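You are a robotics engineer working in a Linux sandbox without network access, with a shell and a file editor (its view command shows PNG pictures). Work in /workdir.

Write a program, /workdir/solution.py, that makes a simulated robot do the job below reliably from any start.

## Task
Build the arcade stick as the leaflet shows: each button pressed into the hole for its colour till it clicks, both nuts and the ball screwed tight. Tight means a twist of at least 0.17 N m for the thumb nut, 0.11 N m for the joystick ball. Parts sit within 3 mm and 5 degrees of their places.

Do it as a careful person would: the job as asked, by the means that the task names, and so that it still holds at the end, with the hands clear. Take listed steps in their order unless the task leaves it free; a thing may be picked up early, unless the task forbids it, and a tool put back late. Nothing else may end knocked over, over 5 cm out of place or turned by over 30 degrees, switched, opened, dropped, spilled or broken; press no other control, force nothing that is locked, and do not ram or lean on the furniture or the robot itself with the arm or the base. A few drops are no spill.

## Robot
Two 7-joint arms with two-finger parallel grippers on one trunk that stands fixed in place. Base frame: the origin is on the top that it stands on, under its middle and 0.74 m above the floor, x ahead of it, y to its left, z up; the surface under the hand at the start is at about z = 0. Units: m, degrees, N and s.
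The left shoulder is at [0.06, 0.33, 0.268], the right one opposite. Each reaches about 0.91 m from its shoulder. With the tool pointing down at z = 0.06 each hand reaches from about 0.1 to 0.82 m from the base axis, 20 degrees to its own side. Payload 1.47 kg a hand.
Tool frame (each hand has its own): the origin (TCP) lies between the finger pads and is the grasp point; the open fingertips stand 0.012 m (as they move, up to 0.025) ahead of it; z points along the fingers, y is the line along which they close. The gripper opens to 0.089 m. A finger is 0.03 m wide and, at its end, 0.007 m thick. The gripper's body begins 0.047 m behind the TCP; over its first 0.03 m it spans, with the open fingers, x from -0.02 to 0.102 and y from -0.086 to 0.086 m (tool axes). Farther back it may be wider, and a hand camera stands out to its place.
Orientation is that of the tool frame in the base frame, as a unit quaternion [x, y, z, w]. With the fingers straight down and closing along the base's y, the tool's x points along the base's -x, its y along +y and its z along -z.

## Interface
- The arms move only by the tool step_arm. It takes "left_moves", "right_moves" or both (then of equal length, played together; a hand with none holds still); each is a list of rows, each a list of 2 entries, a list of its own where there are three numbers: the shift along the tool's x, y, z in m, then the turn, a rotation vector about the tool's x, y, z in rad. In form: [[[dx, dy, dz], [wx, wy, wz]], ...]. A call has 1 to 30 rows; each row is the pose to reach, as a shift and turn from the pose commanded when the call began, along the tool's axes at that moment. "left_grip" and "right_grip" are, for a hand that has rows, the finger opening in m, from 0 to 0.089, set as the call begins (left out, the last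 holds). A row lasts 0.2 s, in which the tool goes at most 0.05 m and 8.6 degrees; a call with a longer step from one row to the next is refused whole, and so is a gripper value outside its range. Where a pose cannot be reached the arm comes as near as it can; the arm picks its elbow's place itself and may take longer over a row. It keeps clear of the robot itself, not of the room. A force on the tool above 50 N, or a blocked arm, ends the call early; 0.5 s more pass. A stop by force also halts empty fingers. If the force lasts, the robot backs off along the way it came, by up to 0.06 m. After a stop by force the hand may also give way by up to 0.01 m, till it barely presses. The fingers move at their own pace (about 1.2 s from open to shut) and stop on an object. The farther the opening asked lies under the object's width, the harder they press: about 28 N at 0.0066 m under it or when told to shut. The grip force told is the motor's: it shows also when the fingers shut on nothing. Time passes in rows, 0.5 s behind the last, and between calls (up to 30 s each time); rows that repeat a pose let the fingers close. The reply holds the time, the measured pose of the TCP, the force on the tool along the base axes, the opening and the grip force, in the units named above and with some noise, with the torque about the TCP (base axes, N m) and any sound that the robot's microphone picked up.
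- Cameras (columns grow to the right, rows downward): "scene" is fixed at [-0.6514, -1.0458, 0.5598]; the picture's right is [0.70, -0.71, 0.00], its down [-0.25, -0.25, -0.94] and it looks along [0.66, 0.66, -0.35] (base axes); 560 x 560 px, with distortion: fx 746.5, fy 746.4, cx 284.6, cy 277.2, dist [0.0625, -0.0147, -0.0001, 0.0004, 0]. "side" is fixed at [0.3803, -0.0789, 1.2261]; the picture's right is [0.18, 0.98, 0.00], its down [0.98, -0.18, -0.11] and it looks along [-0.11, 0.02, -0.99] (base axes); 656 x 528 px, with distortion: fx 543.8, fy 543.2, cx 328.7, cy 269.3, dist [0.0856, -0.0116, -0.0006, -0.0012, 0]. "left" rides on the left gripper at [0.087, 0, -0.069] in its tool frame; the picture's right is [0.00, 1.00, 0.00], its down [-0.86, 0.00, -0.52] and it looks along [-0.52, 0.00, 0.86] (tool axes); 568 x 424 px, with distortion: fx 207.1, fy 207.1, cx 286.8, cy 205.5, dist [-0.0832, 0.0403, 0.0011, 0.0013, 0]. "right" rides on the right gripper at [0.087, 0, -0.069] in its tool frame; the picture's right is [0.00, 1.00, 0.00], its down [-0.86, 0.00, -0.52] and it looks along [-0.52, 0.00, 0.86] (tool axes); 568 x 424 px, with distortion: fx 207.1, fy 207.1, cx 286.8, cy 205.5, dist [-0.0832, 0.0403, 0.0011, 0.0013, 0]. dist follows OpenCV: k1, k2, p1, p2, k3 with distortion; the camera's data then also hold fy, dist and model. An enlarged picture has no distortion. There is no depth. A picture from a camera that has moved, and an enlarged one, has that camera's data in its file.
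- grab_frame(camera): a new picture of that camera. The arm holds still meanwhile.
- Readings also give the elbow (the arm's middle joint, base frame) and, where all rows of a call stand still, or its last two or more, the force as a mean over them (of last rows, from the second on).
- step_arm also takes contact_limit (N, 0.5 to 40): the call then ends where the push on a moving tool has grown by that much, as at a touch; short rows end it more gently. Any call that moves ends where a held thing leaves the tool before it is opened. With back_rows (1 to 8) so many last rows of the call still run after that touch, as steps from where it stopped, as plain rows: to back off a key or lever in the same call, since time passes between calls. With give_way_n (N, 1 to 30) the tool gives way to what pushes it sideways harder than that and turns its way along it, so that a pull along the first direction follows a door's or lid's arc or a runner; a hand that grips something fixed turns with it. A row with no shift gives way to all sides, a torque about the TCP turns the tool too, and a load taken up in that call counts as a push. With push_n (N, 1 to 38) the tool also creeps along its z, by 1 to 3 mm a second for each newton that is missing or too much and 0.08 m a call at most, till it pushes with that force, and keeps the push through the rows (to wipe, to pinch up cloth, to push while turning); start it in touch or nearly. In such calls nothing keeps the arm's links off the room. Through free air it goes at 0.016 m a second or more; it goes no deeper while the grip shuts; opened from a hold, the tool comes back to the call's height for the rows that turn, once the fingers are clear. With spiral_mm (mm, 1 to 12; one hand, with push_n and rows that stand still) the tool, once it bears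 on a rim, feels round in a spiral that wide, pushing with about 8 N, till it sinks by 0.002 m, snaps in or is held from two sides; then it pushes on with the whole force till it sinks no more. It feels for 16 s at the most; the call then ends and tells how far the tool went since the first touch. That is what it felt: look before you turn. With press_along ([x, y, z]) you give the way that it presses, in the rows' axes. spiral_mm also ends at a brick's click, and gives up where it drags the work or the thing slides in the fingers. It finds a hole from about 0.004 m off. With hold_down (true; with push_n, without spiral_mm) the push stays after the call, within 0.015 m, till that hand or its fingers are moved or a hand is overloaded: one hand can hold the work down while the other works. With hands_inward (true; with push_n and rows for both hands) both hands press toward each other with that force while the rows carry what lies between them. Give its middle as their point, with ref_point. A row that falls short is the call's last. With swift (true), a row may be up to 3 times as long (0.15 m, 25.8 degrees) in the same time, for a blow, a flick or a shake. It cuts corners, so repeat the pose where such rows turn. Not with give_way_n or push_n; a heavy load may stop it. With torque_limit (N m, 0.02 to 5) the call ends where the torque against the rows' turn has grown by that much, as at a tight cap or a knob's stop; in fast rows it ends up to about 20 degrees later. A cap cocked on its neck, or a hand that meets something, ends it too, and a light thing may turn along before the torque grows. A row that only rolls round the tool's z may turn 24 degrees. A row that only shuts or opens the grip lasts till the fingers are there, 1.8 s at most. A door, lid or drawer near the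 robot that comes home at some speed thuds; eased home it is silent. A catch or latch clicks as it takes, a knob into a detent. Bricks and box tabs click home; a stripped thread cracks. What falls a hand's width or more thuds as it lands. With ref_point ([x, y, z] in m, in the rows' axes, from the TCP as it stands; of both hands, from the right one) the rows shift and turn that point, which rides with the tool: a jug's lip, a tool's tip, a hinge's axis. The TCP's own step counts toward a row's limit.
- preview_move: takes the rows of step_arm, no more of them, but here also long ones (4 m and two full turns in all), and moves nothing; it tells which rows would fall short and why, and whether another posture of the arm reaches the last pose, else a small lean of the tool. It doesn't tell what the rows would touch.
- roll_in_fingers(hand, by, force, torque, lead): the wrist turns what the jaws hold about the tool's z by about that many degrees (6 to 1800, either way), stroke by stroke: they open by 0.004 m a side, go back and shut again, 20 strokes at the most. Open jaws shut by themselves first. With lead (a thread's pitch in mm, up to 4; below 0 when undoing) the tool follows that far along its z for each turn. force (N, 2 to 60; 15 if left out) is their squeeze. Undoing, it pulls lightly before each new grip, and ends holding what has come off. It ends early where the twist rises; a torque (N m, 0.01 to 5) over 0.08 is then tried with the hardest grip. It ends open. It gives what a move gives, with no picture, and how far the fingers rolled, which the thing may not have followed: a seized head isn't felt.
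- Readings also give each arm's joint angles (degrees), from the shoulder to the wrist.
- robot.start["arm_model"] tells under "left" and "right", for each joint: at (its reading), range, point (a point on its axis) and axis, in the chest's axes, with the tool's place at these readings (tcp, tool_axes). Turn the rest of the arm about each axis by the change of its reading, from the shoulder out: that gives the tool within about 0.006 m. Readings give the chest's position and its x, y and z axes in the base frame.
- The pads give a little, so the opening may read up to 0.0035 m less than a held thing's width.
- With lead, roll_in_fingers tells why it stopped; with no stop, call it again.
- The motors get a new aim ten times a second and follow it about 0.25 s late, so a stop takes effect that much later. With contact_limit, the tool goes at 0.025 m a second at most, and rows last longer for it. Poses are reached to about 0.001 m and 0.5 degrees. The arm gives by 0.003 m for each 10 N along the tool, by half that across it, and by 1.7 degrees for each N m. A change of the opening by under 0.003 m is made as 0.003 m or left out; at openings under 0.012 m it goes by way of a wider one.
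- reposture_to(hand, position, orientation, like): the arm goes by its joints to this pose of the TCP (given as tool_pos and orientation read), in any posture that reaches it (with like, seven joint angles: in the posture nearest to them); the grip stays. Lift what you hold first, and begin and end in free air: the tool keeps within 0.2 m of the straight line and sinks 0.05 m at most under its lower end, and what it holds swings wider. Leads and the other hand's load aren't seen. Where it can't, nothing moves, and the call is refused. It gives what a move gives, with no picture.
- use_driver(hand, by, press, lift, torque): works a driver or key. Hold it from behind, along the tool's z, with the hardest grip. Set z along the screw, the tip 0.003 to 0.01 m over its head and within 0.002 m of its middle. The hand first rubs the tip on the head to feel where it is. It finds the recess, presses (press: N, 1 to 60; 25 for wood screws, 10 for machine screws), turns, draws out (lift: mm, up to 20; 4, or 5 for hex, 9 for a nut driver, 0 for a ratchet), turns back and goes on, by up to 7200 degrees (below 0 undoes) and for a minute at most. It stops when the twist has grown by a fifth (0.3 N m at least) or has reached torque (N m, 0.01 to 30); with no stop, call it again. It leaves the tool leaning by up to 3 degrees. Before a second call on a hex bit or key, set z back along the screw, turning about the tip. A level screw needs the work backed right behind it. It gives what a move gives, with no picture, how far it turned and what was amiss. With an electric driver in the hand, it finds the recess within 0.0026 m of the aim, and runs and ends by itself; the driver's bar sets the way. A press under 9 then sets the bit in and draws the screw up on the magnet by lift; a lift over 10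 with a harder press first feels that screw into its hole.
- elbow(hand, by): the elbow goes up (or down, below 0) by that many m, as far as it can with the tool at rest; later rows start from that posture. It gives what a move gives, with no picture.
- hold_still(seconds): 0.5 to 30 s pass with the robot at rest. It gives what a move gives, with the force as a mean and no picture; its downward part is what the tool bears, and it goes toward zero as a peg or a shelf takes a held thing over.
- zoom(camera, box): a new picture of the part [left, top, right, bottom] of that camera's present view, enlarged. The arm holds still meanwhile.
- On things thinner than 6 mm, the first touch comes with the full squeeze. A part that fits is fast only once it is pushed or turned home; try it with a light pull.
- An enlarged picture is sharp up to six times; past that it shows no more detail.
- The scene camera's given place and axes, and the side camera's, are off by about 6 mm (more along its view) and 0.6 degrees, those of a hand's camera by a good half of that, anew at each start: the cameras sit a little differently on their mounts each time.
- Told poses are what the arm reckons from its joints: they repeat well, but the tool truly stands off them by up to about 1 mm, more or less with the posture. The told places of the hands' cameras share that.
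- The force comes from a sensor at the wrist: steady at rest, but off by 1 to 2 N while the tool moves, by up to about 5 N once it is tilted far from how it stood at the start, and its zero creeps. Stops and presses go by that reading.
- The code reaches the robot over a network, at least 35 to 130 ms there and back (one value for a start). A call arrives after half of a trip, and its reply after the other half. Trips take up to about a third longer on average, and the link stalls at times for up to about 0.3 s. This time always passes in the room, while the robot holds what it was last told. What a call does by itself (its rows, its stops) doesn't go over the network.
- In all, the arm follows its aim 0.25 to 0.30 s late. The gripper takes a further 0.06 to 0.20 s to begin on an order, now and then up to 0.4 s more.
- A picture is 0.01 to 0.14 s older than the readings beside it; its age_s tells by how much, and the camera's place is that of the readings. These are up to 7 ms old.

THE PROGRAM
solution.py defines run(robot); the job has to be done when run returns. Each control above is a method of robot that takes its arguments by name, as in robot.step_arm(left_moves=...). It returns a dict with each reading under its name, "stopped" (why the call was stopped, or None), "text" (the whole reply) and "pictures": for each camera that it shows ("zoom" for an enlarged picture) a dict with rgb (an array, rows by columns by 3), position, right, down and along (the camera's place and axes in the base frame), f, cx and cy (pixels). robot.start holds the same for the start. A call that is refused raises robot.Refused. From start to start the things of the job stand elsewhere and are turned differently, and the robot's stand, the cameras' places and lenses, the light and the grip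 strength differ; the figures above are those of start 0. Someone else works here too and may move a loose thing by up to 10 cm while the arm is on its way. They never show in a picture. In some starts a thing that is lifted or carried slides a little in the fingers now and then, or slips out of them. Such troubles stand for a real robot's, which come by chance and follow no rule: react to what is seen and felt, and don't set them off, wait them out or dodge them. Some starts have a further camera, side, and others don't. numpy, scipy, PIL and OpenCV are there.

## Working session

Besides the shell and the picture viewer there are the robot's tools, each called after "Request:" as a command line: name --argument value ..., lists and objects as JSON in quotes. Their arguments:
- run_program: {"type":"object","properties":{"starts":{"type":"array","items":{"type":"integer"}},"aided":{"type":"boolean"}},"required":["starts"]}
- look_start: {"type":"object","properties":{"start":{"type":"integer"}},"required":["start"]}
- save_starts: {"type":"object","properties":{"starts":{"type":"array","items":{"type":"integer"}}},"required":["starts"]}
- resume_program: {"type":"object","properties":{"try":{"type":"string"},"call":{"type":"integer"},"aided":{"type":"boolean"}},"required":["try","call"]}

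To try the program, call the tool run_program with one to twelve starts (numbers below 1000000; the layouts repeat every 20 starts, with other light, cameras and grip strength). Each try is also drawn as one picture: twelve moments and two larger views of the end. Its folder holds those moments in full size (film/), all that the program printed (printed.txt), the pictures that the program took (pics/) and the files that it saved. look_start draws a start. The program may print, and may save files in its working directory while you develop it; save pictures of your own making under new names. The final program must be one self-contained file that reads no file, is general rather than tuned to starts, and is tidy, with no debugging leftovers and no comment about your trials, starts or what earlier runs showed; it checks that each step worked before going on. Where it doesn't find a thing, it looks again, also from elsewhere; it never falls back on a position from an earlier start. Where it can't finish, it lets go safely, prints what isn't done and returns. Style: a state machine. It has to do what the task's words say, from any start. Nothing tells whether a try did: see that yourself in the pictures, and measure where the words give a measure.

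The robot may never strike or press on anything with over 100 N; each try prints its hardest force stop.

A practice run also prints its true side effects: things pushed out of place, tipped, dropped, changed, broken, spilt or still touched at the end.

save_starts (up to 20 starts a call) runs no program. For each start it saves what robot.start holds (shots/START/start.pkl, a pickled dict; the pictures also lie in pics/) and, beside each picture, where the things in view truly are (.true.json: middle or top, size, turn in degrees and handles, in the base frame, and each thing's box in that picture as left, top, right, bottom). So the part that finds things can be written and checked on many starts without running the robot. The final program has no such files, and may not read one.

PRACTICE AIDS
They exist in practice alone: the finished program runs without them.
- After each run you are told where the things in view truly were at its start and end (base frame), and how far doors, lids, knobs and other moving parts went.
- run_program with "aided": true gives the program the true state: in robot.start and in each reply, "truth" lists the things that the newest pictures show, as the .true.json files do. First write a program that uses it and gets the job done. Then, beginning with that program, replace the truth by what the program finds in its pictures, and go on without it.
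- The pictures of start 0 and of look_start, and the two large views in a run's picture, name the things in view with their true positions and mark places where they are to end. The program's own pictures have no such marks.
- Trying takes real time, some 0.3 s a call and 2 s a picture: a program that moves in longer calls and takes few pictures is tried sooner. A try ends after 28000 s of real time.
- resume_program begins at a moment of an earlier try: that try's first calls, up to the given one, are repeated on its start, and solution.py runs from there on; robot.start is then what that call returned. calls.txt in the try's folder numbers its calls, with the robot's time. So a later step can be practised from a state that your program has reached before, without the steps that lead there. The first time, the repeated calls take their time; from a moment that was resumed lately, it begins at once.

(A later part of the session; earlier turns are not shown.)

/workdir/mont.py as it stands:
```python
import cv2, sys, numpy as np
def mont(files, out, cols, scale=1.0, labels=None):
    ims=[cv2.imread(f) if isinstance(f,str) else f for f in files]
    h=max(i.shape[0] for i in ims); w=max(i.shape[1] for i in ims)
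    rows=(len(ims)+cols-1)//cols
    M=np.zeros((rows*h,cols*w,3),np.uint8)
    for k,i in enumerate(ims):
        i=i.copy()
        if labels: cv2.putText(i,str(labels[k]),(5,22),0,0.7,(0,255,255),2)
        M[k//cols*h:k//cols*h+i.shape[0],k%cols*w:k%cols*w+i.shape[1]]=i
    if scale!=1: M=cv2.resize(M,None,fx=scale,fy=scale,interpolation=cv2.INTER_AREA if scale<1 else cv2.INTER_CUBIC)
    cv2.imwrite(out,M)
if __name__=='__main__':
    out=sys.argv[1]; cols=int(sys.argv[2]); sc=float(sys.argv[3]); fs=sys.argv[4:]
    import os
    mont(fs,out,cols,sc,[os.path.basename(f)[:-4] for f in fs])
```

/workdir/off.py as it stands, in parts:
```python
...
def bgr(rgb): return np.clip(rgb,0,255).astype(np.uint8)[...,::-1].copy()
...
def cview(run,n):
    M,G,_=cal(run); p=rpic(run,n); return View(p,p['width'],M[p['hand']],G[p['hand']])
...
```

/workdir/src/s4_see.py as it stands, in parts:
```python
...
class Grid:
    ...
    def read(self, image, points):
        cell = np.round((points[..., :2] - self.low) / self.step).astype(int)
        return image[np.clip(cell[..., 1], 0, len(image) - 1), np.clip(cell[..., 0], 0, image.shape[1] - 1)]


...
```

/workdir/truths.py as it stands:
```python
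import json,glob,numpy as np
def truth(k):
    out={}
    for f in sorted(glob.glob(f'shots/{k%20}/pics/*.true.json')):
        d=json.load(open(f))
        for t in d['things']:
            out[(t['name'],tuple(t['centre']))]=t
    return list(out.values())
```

```bash
cd /workdir && cat src/s8_job.py; sed -n 375,412p src/s1_geom.py
```

```text
# ---------------------------------------------------------------- the job

class State(Enum):
    PREPARE = auto()
    CALIBRATE = auto()
    SURVEY = auto()
    CHOOSE = auto()
    SEARCH = auto()
    APPROACH = auto()
    LOCATE = auto()
    PICK = auto()
    CARRY = auto()
    SET_DOWN = auto()
    ALIGN = auto()
    INSERT = auto()
    PRESS = auto()
    THREAD = auto()
    TIGHTEN = auto()
    COME_BACK = auto()
    CHECK = auto()
    RECOVER = auto()
    STOP = auto()
    DONE = auto()


# Heights of a part's foot over its seat in mm: for the first look, for the last look, and once it has entered.
WAY_IN = {BOARD: (50, 16, 1.8), JOYSTICK: (50, 14, 2.5), PANEL: (58, 16, 2.5), THUMB_NUT: (40, 14, 6.5),
          SHAFT_SLEEVE: (70, 46, 2.5), DUST_WASHER: (55, 28, 2.5), BALL: (40, 12, 4.8),
          **{kind: (55, 25, 16) for kind in (START, *BUTTONS.values())}}
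PATIENCE = 10


class Job:
    """The state machine. Each state is a method that returns the next state; any Trouble leads to RECOVER."""

    def __init__(self, robot):
        self.arms = [Arm(robot, name) for name in ("left", "right")]
        self.scene = Scene([arm.base for arm in self.arms])
        self.planner = Planner(self.arms, self.scene)
        self.pilot = Pilot(self.planner)
        self.scout = Scout(self.pilot)
        self.state, self.interrupted = State.PREPARE, None
        self.troubles = 0
        self.steps = []
        self.part = self.move = None
        self.grip = None  # the tool's pose in the frame of the held part
        self.goal = None  # where that part is to go; in the case's frame if it is a seat
        self.tries = 0  # at the seat, in this grip
        self.last_seen = None

    def run(self):
        while self.state is not State.DONE:
            try:
                self.state = getattr(self, self.state.name.lower())()
            except Trouble as trouble:
                print(f"{self.state.name}: {trouble}")
                if self.state not in (State.RECOVER, State.COME_BACK):
                    self.interrupted = self.state
                self.state = State.RECOVER

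    @property
    def arm(self):
        return self.move.arm

    @property
    def kind(self):
        return self.part.kind

    @property
    def step(self):
        return self.steps[len(self.scene.seated)]

    @property
    def held(self):
        """The pose of the part in the hand."""
        return self.arm.tool @ self.grip.inverse()

    @property
    def target(self):
        return self.scene.case @ self.goal if self.move.seats else self.goal

    @property
    def height(self):
        """Of the held part over its target."""
        return self.held.p[2] - self.target.p[2]

    # ------------------------------------------------------------ getting to know the table

    def prepare(self):
        for arm in self.arms:
            azimuth, radius, _ = arm.bearing(arm.aim)
            arm.move(Pose(arm.polar(azimuth, min(radius, 0.38), LOOKOUT_Z).p, arm.aim.R))
        for arm, side in zip(self.arms, (1, -1)):
            for azimuth in (-65, -35, -80, -10):
                if self.pilot.visit(arm, arm.polar(side * azimuth, 0.36, LOOKOUT_Z, 0, 22)):
                    self.scene.case = find_case(arm.look())
                    if self.scene.case is not None:
                        return State.CALIBRATE
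        raise Trouble("the case is not in sight")

    def calibrate(self):
        """Each camera's offset and colour cast, from views all round the case."""
        for arm in self.arms:
            azimuth, radius, _ = arm.bearing(self.scene.case)
            radius = np.clip(radius, 0.27, 0.56)
            while gap(arm.polar(azimuth, radius, 0).p, self.planner.other(arm).base) < 0.28:
                radius -= 0.02
            views = []
            for turn, z in ((0, 0.24), (120, 0.24), (60, 0.15), (-60, 0.15), (-120, 0.24), (90, 0.2), (-90, 0.2)):
                lookout = arm.polar(azimuth, radius, z, turn)
                if len(views) < 5 + self.troubles and self.pilot.visit(arm, lookout, at_once=bool(views)):
                    views.append(arm.look())
            arm.mount, self.scene.case = measure_mount(views, self.scene.case)
            arm.gains = table_gains(views, self.scene.case)
        self.scene.erase(self.scene.case, [CASE])
        return State.SURVEY

    def survey(self):
        for arm in self.arms[::-1]:
            for lookout in self.scout.lookouts(arm):
                self.scout.look_from(arm, lookout)
        if self.scout.hues is None and not self.scout.search(lambda: self.scout.hues, self.scene.case.p):
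            print("The leaflet's colour plan can't be read.")
            return State.STOP
        self.steps = leaflet_steps(self.scout.hues)
        return State.CHOOSE

    def search(self):
        kind = self.step.kind
        near = self.scene.case.p if self.last_seen is None else self.last_seen
        if self.scout.search(lambda: any(part.kind is kind for part in self.scene.loose), near):
            return State.CHOOSE
        print(f"No {kind.name} is to be found.")
        return State.STOP

    # ------------------------------------------------------------ fetching a part

    def choose(self):
        if len(self.scene.seated) == len(self.steps):
            return State.STOP
        parts = [part for part in self.scene.loose if part.kind is self.step.kind]
        if not parts:
            return State.SEARCH
        plans = [(self.planner.plan(part, self.scene.case @ self.step.pose), part) for part in parts]
        plans = [(move, part) for move, part in plans if move is not None]
        if not plans:
            self.scene.loose = [part for part in self.scene.loose if part not in parts]
            raise Trouble(f"no grip brings the {self.step.kind.name} to its seat")
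        self.move, self.part = min(plans, key=lambda plan: plan[0].cost)
        self.part.pose, self.last_seen = self.move.start, self.move.start.p
        self.goal = self.scene.case.inverse() @ self.move.goal if self.move.seats else self.move.goal
        return State.APPROACH

    def approach(self):
        grasp = self.move.grasp
        self.pilot.wake(self.arm)
        self.arm.grip(grasp.opening)
        if self.kind is PANEL:
            self.pilot.travel(self.arm, self.target @ grasp.tool, 70 * MM, grasp.swing)
            self.measure_case([self.arm.look()])
        self.pilot.travel(self.arm, self.part.pose @ grasp.tool, (60 if self.kind is PANEL else 90) * MM, grasp.swing)
        return State.LOCATE

    def locate(self):
        """Measures the part from two heights; if it isn't there any more, looks for it."""
        views = [self.close_up(self.part.pose, 20 * MM)]
        guesses = either_way(self.part.pose) if self.kind in (BOARD, PANEL) else [self.part.pose]
        fit = best_fit(self.kind.model, guesses, views, lying_freedom(self.kind), 6 * MM)
        if fit.support > 0.5 and difference(fit.pose, self.part.pose)[1] > 90:
            self.part.pose = fit.pose
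            raise Trouble(f"the {self.kind.name} lies the other way round")
        if fit.support > 0.5:
            self.arm.move((fit.pose @ self.move.grasp.tool).raised((25 if self.kind is PANEL else 35) * MM), contact_limit=8)
            views.append(self.close_up(fit.pose, 12 * MM))
            fit = fit_model(self.kind.model, fit.pose, views, lying_freedom(self.kind), 2.5 * MM)
        if fit.support <= 0.5:
            self.scene.loose.remove(self.part)
            raise Trouble(f"the {self.kind.name} is not where it was")
        self.part.pose = fit.pose
        return State.PICK

    def pick(self):
        arm, grasp = self.arm, self.move.grasp
        self.scene.loose.remove(self.part)
        tool = self.part.pose @ grasp.tool
        if not arm.feel(tool, 6) and difference(arm.tool, tool)[0] > 2 * MM:
            raise Trouble(f"the fingers met something on their way to the {self.kind.name}")
        arm.grip(0)
        if not arm.holds or abs(arm.width - grasp.width) > 6 * MM:
            raise Trouble(f"the fingers did not close on the {self.kind.name} as meant")
        self.grip, self.tries = grasp.tool, 0
        if not arm.feel(arm.aim.raised(30 * MM), 12):
            raise Trouble(f"the {self.kind.name} does not come up")
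        self.measure_grip(self.close_up(self.held, 12 * MM))
        return State.CARRY

    def carry(self):
        height = WAY_IN[self.kind][0] if self.move.seats else 30
        self.pilot.travel(self.arm, self.target @ self.grip, height * MM, self.move.grasp.swing, (self.part, self.grip))
        return State.ALIGN if self.move.seats else State.SET_DOWN

    def set_down(self):
        self.measure_grip(self.close_up(self.held, 12 * MM))
        self.arm.feel((self.target @ self.grip).raised(-4 * MM), 4)
        self.expect_hold()
        self.part.pose = self.held
        self.let_go()
        self.scene.add(self.part)
        return State.CHOOSE

    # ------------------------------------------------------------ putting it in

    def align(self):
        """Measures the seat and the part in the hand from two heights."""
        for height in WAY_IN[self.kind][:2]:
            self.arm.move((self.target @ self.grip).raised(height * MM), speed=0.08)
            self.expect_hold()
            views = [self.arm.look()]
            if self.kind is not PANEL:
                views.append(self.arm.zoom(np.vstack([self.held(self.kind.skin), self.target.p]), 20 * MM))
            self.measure_grip(views[-1])
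            if self.kind is not PANEL:
                self.measure_case(views)
        self.arm.move((self.target @ self.grip).raised((height - 2) * MM), speed=0.03)
        return State.INSERT

    def insert(self):
        arm, entered = self.arm, WAY_IN[self.kind][2] * MM
        self.tries += 1
        arm.clicks = 0
        arm.feel((self.target @ self.grip).raised(-4 * MM), 5)
        self.expect_hold()
        if self.height > entered and self.kind in SMALL_KINDS:
            arm.push([arm.aim] * 3, 8, spiral_mm=2.5)
            self.expect_hold()
        if self.height > entered:
            raise Trouble(f"the {self.kind.name} stands {self.height / MM:.1f} mm over its seat")
        if self.kind in TIGHT:
            return State.THREAD
        return State.PRESS if self.kind is START or self.kind in BUTTONS.values() else State.CHECK

    def press(self):
        for force in (14, 22, 30, 38):
            if not self.arm.clicks:
                self.arm.push([self.arm.aim] * 8, force, give_way_n=3)
        if not self.arm.clicks and not self.is_fast():
            raise Trouble(f"the {self.kind.name} does not click")
        return State.CHECK

    def thread(self):
        """Turns the part under a light push, stroke by stroke, till its thread has caught."""
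        arm = self.arm
        for _ in range(4):
            if not arm.holds:
                self.turn_back(look=True)
                arm.grip(0)
                self.expect_hold()
            axis = Pose([self.grip.inverse().p[0], 0, 0])
            arm.push([arm.aim @ axis @ flat(0, 0, 0, turn) @ axis.inverse() for turn in range(8, THREAD_STROKE + 1, 8)], 4)
            if self.is_fast():
                return State.TIGHTEN
            arm.feel(arm.aim.raised(-12 * MM), 3)
            arm.grip(self.move.grasp.width + 10 * MM)
        arm.grip(0)
        raise Trouble(f"the thread of the {self.kind.name} does not catch")

    def tighten(self):
        for stroke in range(24):
            self.turn_back(look=stroke % 3 == 0)
            if self.arm.roll(THREAD_STROKE, TIGHT[self.kind]):
                return State.CHECK
        raise Trouble(f"the {self.kind.name} does not get tight")

    def come_back(self):
        """Leaves a part on its thread and returns to it in a fresh posture."""
        arm, grasp = self.arm, self.move.grasp
        part = flat(*self.target.p[:2], np.clip(self.held.p[2] - self.target.p[2], 0, 5 * MM) + self.target.p[2], self.target.yaw)
        arm.grip(grasp.opening)
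        self.pilot.travel(arm, part @ grasp.tool, 35 * MM)
        self.centre_on(part)
        return self.interrupted

    def check(self):
        """Lets go and sees whether the part sits in its seat."""
        self.let_go()
        views = [self.arm.look()]
        if self.kind is not PANEL:
            views.append(self.arm.zoom(self.target(self.kind.skin), 20 * MM))
            self.measure_case(views, [(self.target, self.kind.hull)])
        fit = fit_model(self.kind.model, self.target, views[-1:], lying_freedom(self.kind), 4 * MM, self.scene.assembly())
        distance, angle = difference(fit.pose, self.target)
        if fit.support < 0.3 or distance > 3.5 * MM or angle > 4:
            self.last_seen = self.target.p
            if fit.support > 0.5:
                self.scene.add(Part(self.kind, fit.pose))
            raise Trouble(f"the {self.kind.name} does not sit in its seat")
        self.scene.seated.append(self.step)
        self.troubles, self.planner.failed, self.last_seen = 0, [], None
        return State.CHOOSE

    # ------------------------------------------------------------ when something goes wrong, and the end

    def recover(self):
        self.troubles += 1
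        if self.troubles > PATIENCE:
            return State.STOP
        if self.interrupted in (State.PREPARE, State.CALIBRATE):
            return State.PREPARE
        if not self.steps:
            return State.SURVEY
        if self.interrupted in (State.CHOOSE, State.SEARCH):
            return State.CHOOSE
        arm = self.arm
        if self.interrupted is State.APPROACH:
            self.planner.failed.append((arm, self.part.pose @ self.move.grasp.tool))
        if self.grip is not None and (self.interrupted is State.TIGHTEN or self.interrupted is State.THREAD and not arm.holds):
            return State.COME_BACK
        if self.grip is not None and arm.holds:
            arm.feel(arm.aim.raised(np.clip(WAY_IN[self.kind][0] * MM - self.height, 0.005, 0.08)), 12)
            if self.interrupted in (State.INSERT, State.PRESS, State.THREAD) and self.tries < 3:
                return State.ALIGN
            self.planner.failed.append((arm, self.target @ self.grip))
            rest = self.move.start if self.kind is PANEL else self.planner.rest_near(self.part, arm, self.move.grasp)
            self.move, self.goal = replace(self.move, seats=False), rest
            return State.CARRY
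        if self.grip is not None:
            self.last_seen, self.grip = arm.tool.p, None
        arm.grip(self.move.grasp.opening)
        arm.glide([arm.aim.raised(max(0.005, 0.16 - arm.aim.p[2]))])
        arm.grip(OPEN)
        self.scout.dismissed = []
        self.scout.notice(arm, arm.look())
        return State.CHOOSE

    def stop(self):
        for arm in self.arms:
            try:
                if arm.holds:
                    arm.feel(arm.aim.raised(-arm.aim.p[2]), 4)
                    arm.grip(arm.width + 10 * MM)
                self.pilot.park(arm)
            except Trouble as trouble:
                print(f"STOP: {trouble}")
        missing = [step.kind.name for step in self.steps[len(self.scene.seated):]] if self.steps else ["every part"]
        print("Not done: " + ", ".join(missing) if missing else "The arcade stick is built.")
        return State.DONE

    # ------------------------------------------------------------ what several states do

    def close_up(self, pose, margin):
        return self.arm.look() if self.kind is PANEL else self.arm.zoom(pose(self.kind.skin), margin)

    def expect_hold(self):
        if not self.arm.holds:
            raise Trouble(f"the {self.kind.name} has left the fingers")

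    def measure_grip(self, view):
        """Where the part sits in the fingers; a round one counts as tilted only if that fits clearly better."""
        self.expect_hold()
        guess, kind = self.held, self.kind
        if kind in SMALL_KINDS:
            guess = self.arm.tool @ Pose(self.grip.p, self.move.grasp.tool.R).inverse()
            fit = fit_model(kind.model, guess, [view], freedom((4, 0.7, 3), (0, 0, 0)), 5 * MM)
            if kind is not BALL:
                tilted = fit_model(kind.model, self.held, [view], freedom((4, 0.7, 3), (0, 8, 0)), 5 * MM)
                if difference(tilted.pose, guess)[1] > 3 and tilted.count > 1.15 * fit.count:
                    fit = tilted
        else:
            fit = fit_model(kind.model, guess, [view], freedom((4, 4, 4), (3, 3, 3)), 5 * MM)
        if fit.support < 0.4:
            raise Trouble(f"the {kind.name} doesn't sit in the fingers as it should")
        self.grip = fit.pose.inverse() @ self.arm.tool

    def measure_case(self, views, blockers=()):
        """By its rim and floor while it is open, later by the panel."""
        covered = any(part.kind is PANEL for part in self.scene.seated)
        model, level = (panel_model, PANEL_Z * MM) if covered else (case_model, 0.0)
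        blockers = [body for body in self.scene.assembly() if body[1] is not PANEL.hull] + list(blockers)
        if self.grip is not None:
            blockers.append((self.held, self.kind.hull))
        guess = flat(*self.scene.case.p[:2], level, self.scene.case.yaw)
        fit = fit_model(model, guess, views, freedom((3, 3, 2), (0, 0, 1)), 4 * MM, blockers)
        if fit.support < 0.35:
            raise Trouble("the case is not where it was")
        self.scene.case = fit.pose.raised(-level)

    def is_fast(self):
        """Whether the held part stays in its seat under a light pull."""
        came_off = any(self.arm.feel(self.arm.aim.raised(5 * MM), 4) for _ in range(2))
        self.expect_hold()
        return not came_off

    def turn_back(self, look):
        """Opens the fingers and takes them back for a new stroke."""
        arm = self.arm
        if arm.holds:
            arm.grip(self.move.grasp.width + 10 * MM)
        back = wrap(self.target.yaw - tool_yaw(arm.aim) - 135) + 135
        arm.spin(back)
        if abs(arm.reading("joint angles")[2]) > 35:
            arm.raise_elbow()
        if look:
            self.centre_on(flat(*self.held.p, self.target.yaw))

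    def centre_on(self, guess):
        """Sets the open fingers round the part that stands on its thread."""
        fit = fit_model(self.kind.model, guess, [self.close_up(guess, 12 * MM)], freedom((2, 2, 2), (0, 0, 0)), 4 * MM)
        if fit.support < 0.5:
            self.grip = None
            raise Trouble(f"the {self.kind.name} is not on its thread")
        self.grip = self.move.grasp.tool
        self.arm.feel(fit.pose @ self.grip, 6)

    def let_go(self):
        self.arm.grip(max(self.arm.width, release_opening(self.kind, self.move.grasp)))
        self.grip = None
        self.arm.glide([self.arm.aim.raised((45 if self.kind in SMALL_KINDS else 80) * MM)], speed=0.1)


def run(robot):
    Job(robot).run()
    def errors(self, camera_from_model):
        now = self.view.pixels(camera_from_model(self.points))
        return np.sum((now - self.pixels) * self.normals, axis=1)


def match_edges(view, pose, groups, reach, blockers=()):
    """Looks across each outline point, up to reach metres either way, for the edge in the picture."""
    parts, first = [], 0
    for edges in groups:
        points = pose(edges.points)
        keep = view.sees(points) & ~behind(points, view.pose.p, blockers) & (True if edges.valid is None else edges.valid)
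        index = np.flatnonzero(keep)
        first += len(points)
        if not len(index):
            continue
        points = points[index]
        pixels = view.project(points)
        along = unit(view.project(points + edges.tangents[index] @ pose.R.T * 1e-4) - pixels)
        normals = along[:, ::-1] * [1, -1]
        out = np.sum((view.project(points + edges.outward[index] @ pose.R.T * 1e-4) - pixels) * normals, axis=1)
        normals *= np.where(out < 0, -1, 1)[:, None]
        scale = view.focal[0] / view.pose.inverse()(points)[:, 2]
        half = int(np.clip(reach * np.median(scale), 2, 80))
        steps = np.arange(-half - 4, half + 5.0)
        line = pixels[:, None] + steps[None, :, None] * normals[:, None]
        profile = sum(view.colours(line + along[:, None] * shift) for shift in (-2, -1, 0, 1, 2)) / 5
        level = edges.contrast(profile)
        drop = (level[:, 2:-6] + level[:, 3:-5] - level[:, 5:-3] - level[:, 6:-2]) / 2
        if drop.ndim == 3:
            drop = np.linalg.norm(drop, axis=-1)
        best = np.argmax(drop * np.exp(-0.5 * (steps[4:-4] / (half + 1)) ** 2), axis=1)
        rows = np.arange(len(best))[:, None]
        around = profile[rows, best[:, None] + np.arange(1, 8)]
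        change = around[:, :2].mean(axis=1) - around[:, -2:].mean(axis=1)
        slope = np.maximum(np.einsum("nkc,nc->nk", around[:, :-1] - around[:, 1:], change), 0)
        slope = np.maximum(slope - 0.25 * slope.max(axis=1, keepdims=True), 0) + 1e-6
        offset = steps[4:-4][best] + slope @ np.arange(-2.5, 3) / slope.sum(axis=1)
        found = drop[rows[:, 0], best] > 1.0
```

```bash
cd /workdir; cat dev.py; cat off.py; cat t3.py; cat build.py; cat slips.py; cat lg.sh
```

```text
# ---- development wrapper (not part of the final program)
import pickle, base64, zlib, traceback, io, sys, time
STATE = None
class Logged:
    def __init__(s, robot):
        s._r = robot; s.Refused = robot.Refused; s.start = dict(robot.start); s.n = 0; s.f = open('log.txt', 'w'); s.t = s.start.get('t', 0)
        if STATE:
            first = STATE['start']; s.n = STATE['call']
            s.start = {**first, **{k: v for k, v in s.start.items() if k != 'pictures'}, 'pictures': first['pictures']}
        global LOG; LOG = s
    def note(s, *a):
        print(*a, file=s.f); s.f.flush()
    def __getattr__(s, name):
        def call(**k):
            s.n += 1
            h = k.get('hand') or k.get('camera') or ('left' if 'left_moves' in k else 'right')
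            opts = ' '.join(f"{a.replace('left_', '').replace('right_', '').replace('contact_limit', 'lim')}={round(b, 4) if isinstance(b, float) else b}" for a, b in k.items() if a not in ('hand', 'camera', 'left_moves', 'right_moves', 'position', 'orientation', 'like', 'box'))
            try: r = getattr(s._r, name)(**k)
            except s.Refused as e:
                s.note(f'#{s.n} {name} {h} REFUSED {e}'); raise
            s.t = r.get('t', s.t)
            if name in ('grab_frame', 'zoom'):
                p = dict(r['pictures']['zoom' if name == 'zoom' else h]); del p['rgb']; p['hand'] = h; p['width'] = s.last[h+'_width']
                s.note(f'#{s.n} {name[:4]} {h[0]}')
                PICS[s.n] = p
                cv2.imwrite(f'p{s.n:04d}.jpg', r['pictures']['zoom' if name == 'zoom' else h]['rgb'][..., ::-1], [cv2.IMWRITE_JPEG_QUALITY, 97, cv2.IMWRITE_JPEG_SAMPLING_FACTOR, cv2.IMWRITE_JPEG_SAMPLING_FACTOR_444])
                return r
            extra = [l for l in r['text'].split('\n') if not l.startswith(('left_', 'right_', 'chest', 't:', 'stops so far', 'left joints', 'right joints'))]
            if h+'_tool_pos' in r:
                s.last = r
                f = lambda v, d: ','.join(f'{x:.{d}f}' for x in v)
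                s.note(f"#{s.n} {s.t:.0f}s {name[:4]} {h[0]} {opts} p {f(np.array(r[h+'_tool_pos'])*1e3, 1)} q {f(r[h+'_joint angles'], 0)} F {f(r[h+'_ft_force'], 0)} w {r[h+'_width']*1e3:.1f}/{r[h+'_finger_force']:.0f}", *[e.replace('the force on the tool changed by as much as was asked', 'TOUCH').split('; the commanded pose')[0] for e in (extra or [r['stopped'] or ''])])
            else: s.note(f'#{s.n} {name[:4]} {h[0]}', *[e for e in extra if 'every row is in reach' not in e])
            return r
        return call
PICS = {}
def note(*a): LOG.note('>>', *a)
np.set_printoptions(suppress=True)
def mm(p): return np.round(np.asarray(p)*1e3, 1)
def show(T): return f'{mm(T.p)} yaw {T.yaw:.1f} tilt {T.tilt:.1f}'
_fit_model = fit_model
def fit_model(model, guess, views, *a, **k):
    f = _fit_model(model, guess, views, *a, **k); who = sys._getframe(1).f_code.co_name
    who = sys._getframe(3).f_code.co_name if who == '<genexpr>' else who
    if who not in ('identify', 'find_board', 'find_panel', 'find_case', 'lying_poses'):
        name = next((kind.name for kind in KIT if kind.model is model), 'case')
        note(f' fit {who} {name} {show(f.pose)} moved {mm(guess.inverse()(f.pose.p))} sup {f.support:.2f} n {f.count}')
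    return f
_add = Scene.add
def add(self, part):
    note(' add', part.kind.name, show(part.pose)); _add(self, part)
Scene.add = add
class Saver(pickle.Pickler):
    def persistent_id(s, o):
        if isinstance(o, Kind): return ('kind', o.name)
        if isinstance(o, type) and o.__module__ == __name__ and globals().get(o.__name__) is o: return ('g', o.__name__)
        if isinstance(o, Logged): return ('robot',)
        if isinstance(o, View): return ('lens', next(a.name for a in JOB.arms if a.lens is o))
        if isinstance(o, Grid): return ('grid',)
        if any(o is a.reply for a in JOB.arms): return ('reply',)
        if o is JOB.scene.room and o is not None: return ('none',)
class Loader(pickle.Unpickler):
    def persistent_load(s, i):
        return {'kind': lambda: next(k for k in KIT if k.name == i[1]), 'g': lambda: globals()[i[1]], 'robot': lambda: LOG, 'none': lambda: None, 'reply': lambda: LOG.start,
                'lens': lambda: View(LOG.start['pictures'][i[1]], OPEN), 'grid': lambda: Scene([]).grid}[i[0]]()
def logged_state(name, method):
    def state(self):
        extra = ''
        if name == 'approach': extra = f'{self.kind.name} {self.arm.name} cost {self.move.cost:.1f} seats {self.move.seats} swing {self.move.grasp.swing} from {show(self.move.start)} to {show(self.move.goal)}'
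        if name in ('press', 'thread', 'check', 'recover', 'tighten') and self.grip is not None: extra = f'foot {mm(self.target.inverse()(self.held.p))}'
        LOG.note(f'== {name.upper()} after #{LOG.n} {extra}')
        b = io.BytesIO(); Saver(b).dump(self); open(f'state{LOG.n:04d}.pkl', 'wb').write(zlib.compress(b.getvalue(), 1)) if name in ('choose', 'align', 'recover', 'tighten', 'approach', 'insert', 'press', 'thread', 'pick', 'search') and not SAVED.get(LOG.n) else None
        SAVED[LOG.n] = SAVED.get(LOG.n) or name in ('choose', 'recover')
        try: return method(self)
        except Trouble as e: LOG.note('!! TROUBLE', name, e); raise
    return state
SAVED = {}
for _s in State:
    if hasattr(Job, _s.name.lower()): setattr(Job, _s.name.lower(), logged_state(_s.name.lower(), getattr(Job, _s.name.lower())))
def run(robot):
    global JOB
    r = Logged(robot); r.last = r.start
    if not STATE:
        st = {k: v for k, v in robot.start.items() if k != 'truth'}; st['pictures'] = {h: {**st['pictures'][h], 'rgb': st['pictures'][h]['rgb']*0} for h in ('left', 'right')}
        open('start.pkl', 'wb').write(zlib.compress(pickle.dumps(st)))
    try:
        if STATE: JOB = Loader(io.BytesIO(zlib.decompress(STATE['state']))).load()
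        else: JOB = Job(r)
        HOOK(JOB)
        JOB.run()
    except Exception: print(traceback.format_exc()[-900:]); r.note(traceback.format_exc())
    finally:
        pickle.dump(PICS, open('pics.pkl', 'wb'))
        pickle.dump(({a.name: (a.mount, a.gains) for a in JOB.arms}, (JOB.scene.case.p, JOB.scene.case.R)), open('cal.pkl', 'wb'))
        print(f'calls {r.n} time {r.t:.0f}s cpu {time.process_time():.0f}s hues', JOB.scout.hues)
def HOOK(job): pass
from scipy.optimize import least_squares
import json,glob,os,pickle,zlib,re,io
for f in sorted(glob.glob('src/s*.py')): exec(compile(open(f).read(),f,'exec'))
from mont import mont
from truths import truth
def bgr(rgb): return np.clip(rgb,0,255).astype(np.uint8)[...,::-1].copy()
def draw(view,pose,groups,reach=1e-3,blockers=(),s=2):
    im=cv2.resize(bgr(view.rgb),None,fx=s,fy=s,interpolation=cv2.INTER_CUBIC)
    m=match_edges(view,pose,groups,reach,blockers)
    for p,q,f in zip(view.project(pose(m.points)),m.pixels,m.found):
        cv2.circle(im,tuple(np.int32(((p+.5)*s-.5)*16)),20,(0,255,255),-1,cv2.LINE_AA,4)
        if f: cv2.circle(im,tuple(np.int32(((q+.5)*s-.5)*16)),14,(255,0,255),-1,cv2.LINE_AA,4)
    return im
def dfit(view,kind,pose,reach=1e-3,blockers=(),s=1):
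    model=kind.model if isinstance(kind,Kind) else kind
    return draw(view,pose,model(pose.inverse()(view.pose.p)),reach,blockers,s)
C20={k:Pose(*v) for k,v in pickle.load(open('my/cases20.pkl','rb')).items()}
_s=pickle.load(open('shots/5/start.pkl','rb')); _chest=Pose(_s['chest position'],np.array(_s['chest axes']).T)
ch={h:Chain(_s['arm_model'][h],_chest) for h in('left','right')}
_P={}
def rpic(run,n):
    if run not in _P: _P[run]=pickle.load(open(f'runs/{run}/pics.pkl','rb'))
    p=dict(_P[run][n]); f=glob.glob(f'runs/{run}/p{n:04d}.*')[0]; p['rgb']=cv2.imread(f)[...,::-1].copy(); return p
def cal(run):
    c,p=pickle.load(open(f'runs/{run}/cal.pkl','rb')); return {h:c[h][0] for h in c},{h:c[h][1] for h in c},Pose(*p)
def cview(run,n):
    M,G,_=cal(run); p=rpic(run,n); return View(p,p['width'],M[p['hand']],G[p['hand']])
def mm(p): return np.round(np.asarray(p)*1e3,2)
def show(T): return f'{mm(T.p)} yaw {T.yaw:.2f} tilt {T.tilt:.2f}'
np.set_printoptions(suppress=True,linewidth=170)
def dims(make,p0,views,pose,free=(1,1,.3),reach=(3,2,1.2,.8),prior=3.):
    """fit shape parameters p (mm) and the place; make(p) -> model"""
    x=np.r_[p0,0,0,0].astype(float); n=len(p0); x0=x.copy()
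    for r in reach:
        P=pose.shifted(x[n:]*MM); eyes=[P.inverse()(v.pose.p) for v in views]
        ms=[match_edges(v,P,make(x[:n])(e),r*MM) for v,e in zip(views,eyes)]
        def err(y):
            Q=pose.shifted(y[n:]*MM); out=[]
            for v,e,m in zip(views,eyes,ms):
                pts=np.concatenate([g.points for g in make(y[:n])(e)])
                if len(pts)<=m.index.max(): return np.full(N,1e3)
                out.append((np.sum((v.project(Q(pts[m.index]))-m.pixels)*m.normals,1)/m.scale*1e3)[m.found]/.1)
            return np.concatenate(out+[(y[:n]-x0[:n])/prior,y[n:]/np.array(free)/3])
        N=sum(m.found.sum() for m in ms)+len(x)
        x=least_squares(err,x,loss='soft_l1',diff_step=None).x
    return x[:n].round(2),pose.shifted(x[n:]*MM),np.median(np.abs(err(x)))*.1
class Fake:
    class Refused(Exception): pass
def job_at(run,n):
    st=pickle.loads(zlib.decompress(open(sorted(glob.glob('runs/*_start'+run.split('_start')[1]+'/start.pkl'))[-1],'rb').read())); r=Fake(); r.start=st
    class L(pickle.Unpickler):
        def persistent_load(s,i):
            return {'kind':lambda:next(k for k in KIT if k.name==i[1]),'g':lambda:globals()[i[1]],'robot':lambda:r,'none':lambda:None,'reply':lambda:st,'lens':lambda:View(st['pictures'][i[1]],OPEN),'grid':lambda:Scene([]).grid}[i[0]]()
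    return L(io.BytesIO(zlib.decompress(open(f'runs/{run}/state{n:04d}.pkl','rb').read()))).load()
exec(open('off.py').read())
import time,sys
class FakeRobot: start=pickle.load(open('shots/5/start.pkl','rb'))
NAMES={'circuit board':BOARD,'joystick unit':JOYSTICK,'button panel':PANEL,'shaft sleeve':SHAFT_SLEEVE,'dust washer':DUST_WASHER,'thumb nut':THUMB_NUT,'start button':START,
 **{f'{h} arcade button':BUTTONS[h.replace('white','grey')] for h in('orange','teal','purple','white')}}
def world(k):
    arms=[Arm(FakeRobot,h) for h in('left','right')]; sc=Scene([a.base for a in arms]); sc.case=C20[k]
    xy=sc.grid.xy; cy=sc.case.p[1]; sc.heights[:]=0; sc.table=(xy[...,0]>-.06)&(np.abs(xy[...,1]-cy)<.7)&(xy[...,0]<.8)
    leaf=(xy[...,0]>sc.case.p[0]+.3)&(np.abs(xy[...,1]-cy+.04)<.21); sc.heights[leaf]=.2
    for t in truth(k):
        kind=NAMES[t['name']]; z=t['foot_top_z'][1] if kind is PANEL else .01 if kind is BOARD else t['foot_top_z'][0]
        sc.loose.append(Part(kind,flat(*t['centre'][:2],z,t['yaw'])))
    return arms,sc,Planner(arms,sc)
if __name__=='__main__':
  for k in map(int,sys.argv[1:]):
    arms,sc,pl=world(k); t0=time.time(); out=[]
    for step in leaflet_steps(['orange','teal','grey','purple','teal','purple','orange','grey'])[:-1]:
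        s=''
        for n in range(3):
            c=[(pl.plan(p,sc.case@step.pose),p) for p in sc.loose if p.kind is step.kind]; c=[x for x in c if x[0]]
            if not c: s+='NONE'; break
            m,p=min(c,key=lambda x:x[0].cost); T0,T1=m.start@m.grasp.tool,m.goal@m.grasp.tool
            s+=f"{m.arm.name[0]}{'' if m.seats else '*'}{m.cost:.0f}"+(f"[{m.arm.bearing(T0)[2]:.0f},{m.arm.bearing(T1)[2]:.0f},w{m.grasp.width*1e3:.0f}]" if p.kind is PANEL else '')+('/' if not m.grasp.can_seat else '')
            if m.seats: sc.loose.remove(p); break
            p.pose=m.goal
        sc.seated.append(step); out.append(step.kind.name[:3]+':'+s)
    print(k,f'{time.time()-t0:.0f}s',*out,flush=True)
"""build.py dev|final [run_dir call [hook.py]]: concatenates the sources into solution.py"""
import sys,glob,pickle,base64,zlib,os
mode=sys.argv[1]
hooks=[a for a in sys.argv[2:] if a.endswith('.py')]; args=[a for a in sys.argv[2:] if not a.endswith('.py')]
s=''.join(open(f).read() for f in sorted(glob.glob('src/s*.py'))+([] if mode=='final' else ['dev.py'])+hooks)
if args:
    d=args[0].rstrip('/'); st={'call':int(args[1])}
    first=sorted(glob.glob('runs/*_start'+d.split('_start')[1]+'/start.pkl'))[-1]
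    st['start']=pickle.loads(zlib.decompress(open(first,'rb').read()))
    st['state']=open(f'{d}/state{int(args[1]):04d}.pkl','rb').read()
    s=s.replace('STATE = None','STATE = pickle.loads(zlib.decompress(base64.b64decode(%r)))'%base64.b64encode(zlib.compress(pickle.dumps(st))))
open('solution.py','w').write(s); compile(s,'solution.py','exec'); print(len(s.split('\n')),'lines')
import sys,re
for r in sys.argv[1:]:
    print('--',r); st=None; out=[]; first=False
    for l in open(f'runs/{r}/log.txt'):
        if l.startswith('== '):
            st=l.split()[1]; first=True
            if st=='APPROACH': out.append(' '.join(l.split()[4:7]))
        m=re.search(r'fit measure_grip .* tilt ([\d.]+) moved \[(.*)\] sup ([\d.]+)',l)
        if m and first and st in('PICK','ALIGN','SET_DOWN'): out[-1]+=f' | {st[0]} {" ".join(m[2].split())} t{m[1]} s{m[3]}'; first=False
        if 'left the tool' in l and l.startswith('#'): out[-1]+=f' DROP in {st} '+re.search(r' p \S+',l)[0]+' '+str(re.findall(r'row \d+',l))
    print('\n'.join(o for o in out if '|' in o or 'DROP' in o))
#!/bin/bash
# lg.sh run from to : log between call numbers, without picture lines
awk -v a=$2 -v b=$3 '/^#[0-9]+/{n=substr($1,2)+0} n>=a && n<=b' runs/$1/log.txt | grep -v -E "^#[0-9]+ prev [lr]$" | awk '/^#[0-9]+ (grab|zoom) [lr]$/{printf "%s%s ", $1, substr($2,1,1); next} {print}' | cut -c1-${4:-200}
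```

```bash
cd /workdir && cat sub.py && python3 - <<'EOF'
exec(open('off.py').read())
ims=[bgr(cview('027_start65',509).rgb), bgr(cview('027_start71',147).rgb)]+[bgr(cview('028_start40',n).rgb) for n in (324,345,365,386,407,450,490)]
mont(ims,'my/a.png',3,0.8,['65#509','71#147','324','345','365','386','407','450','490'])
EOF
```

```text
def sub(f,a,b,n=1):
    import glob
    f=glob.glob('src/'+f+'*.py')[0] if not f.endswith('.py') else f
    s=open(f).read(); assert s.count(a)==n,(f,a,s.count(a)); open(f,'w').write(s.replace(a,b))
```

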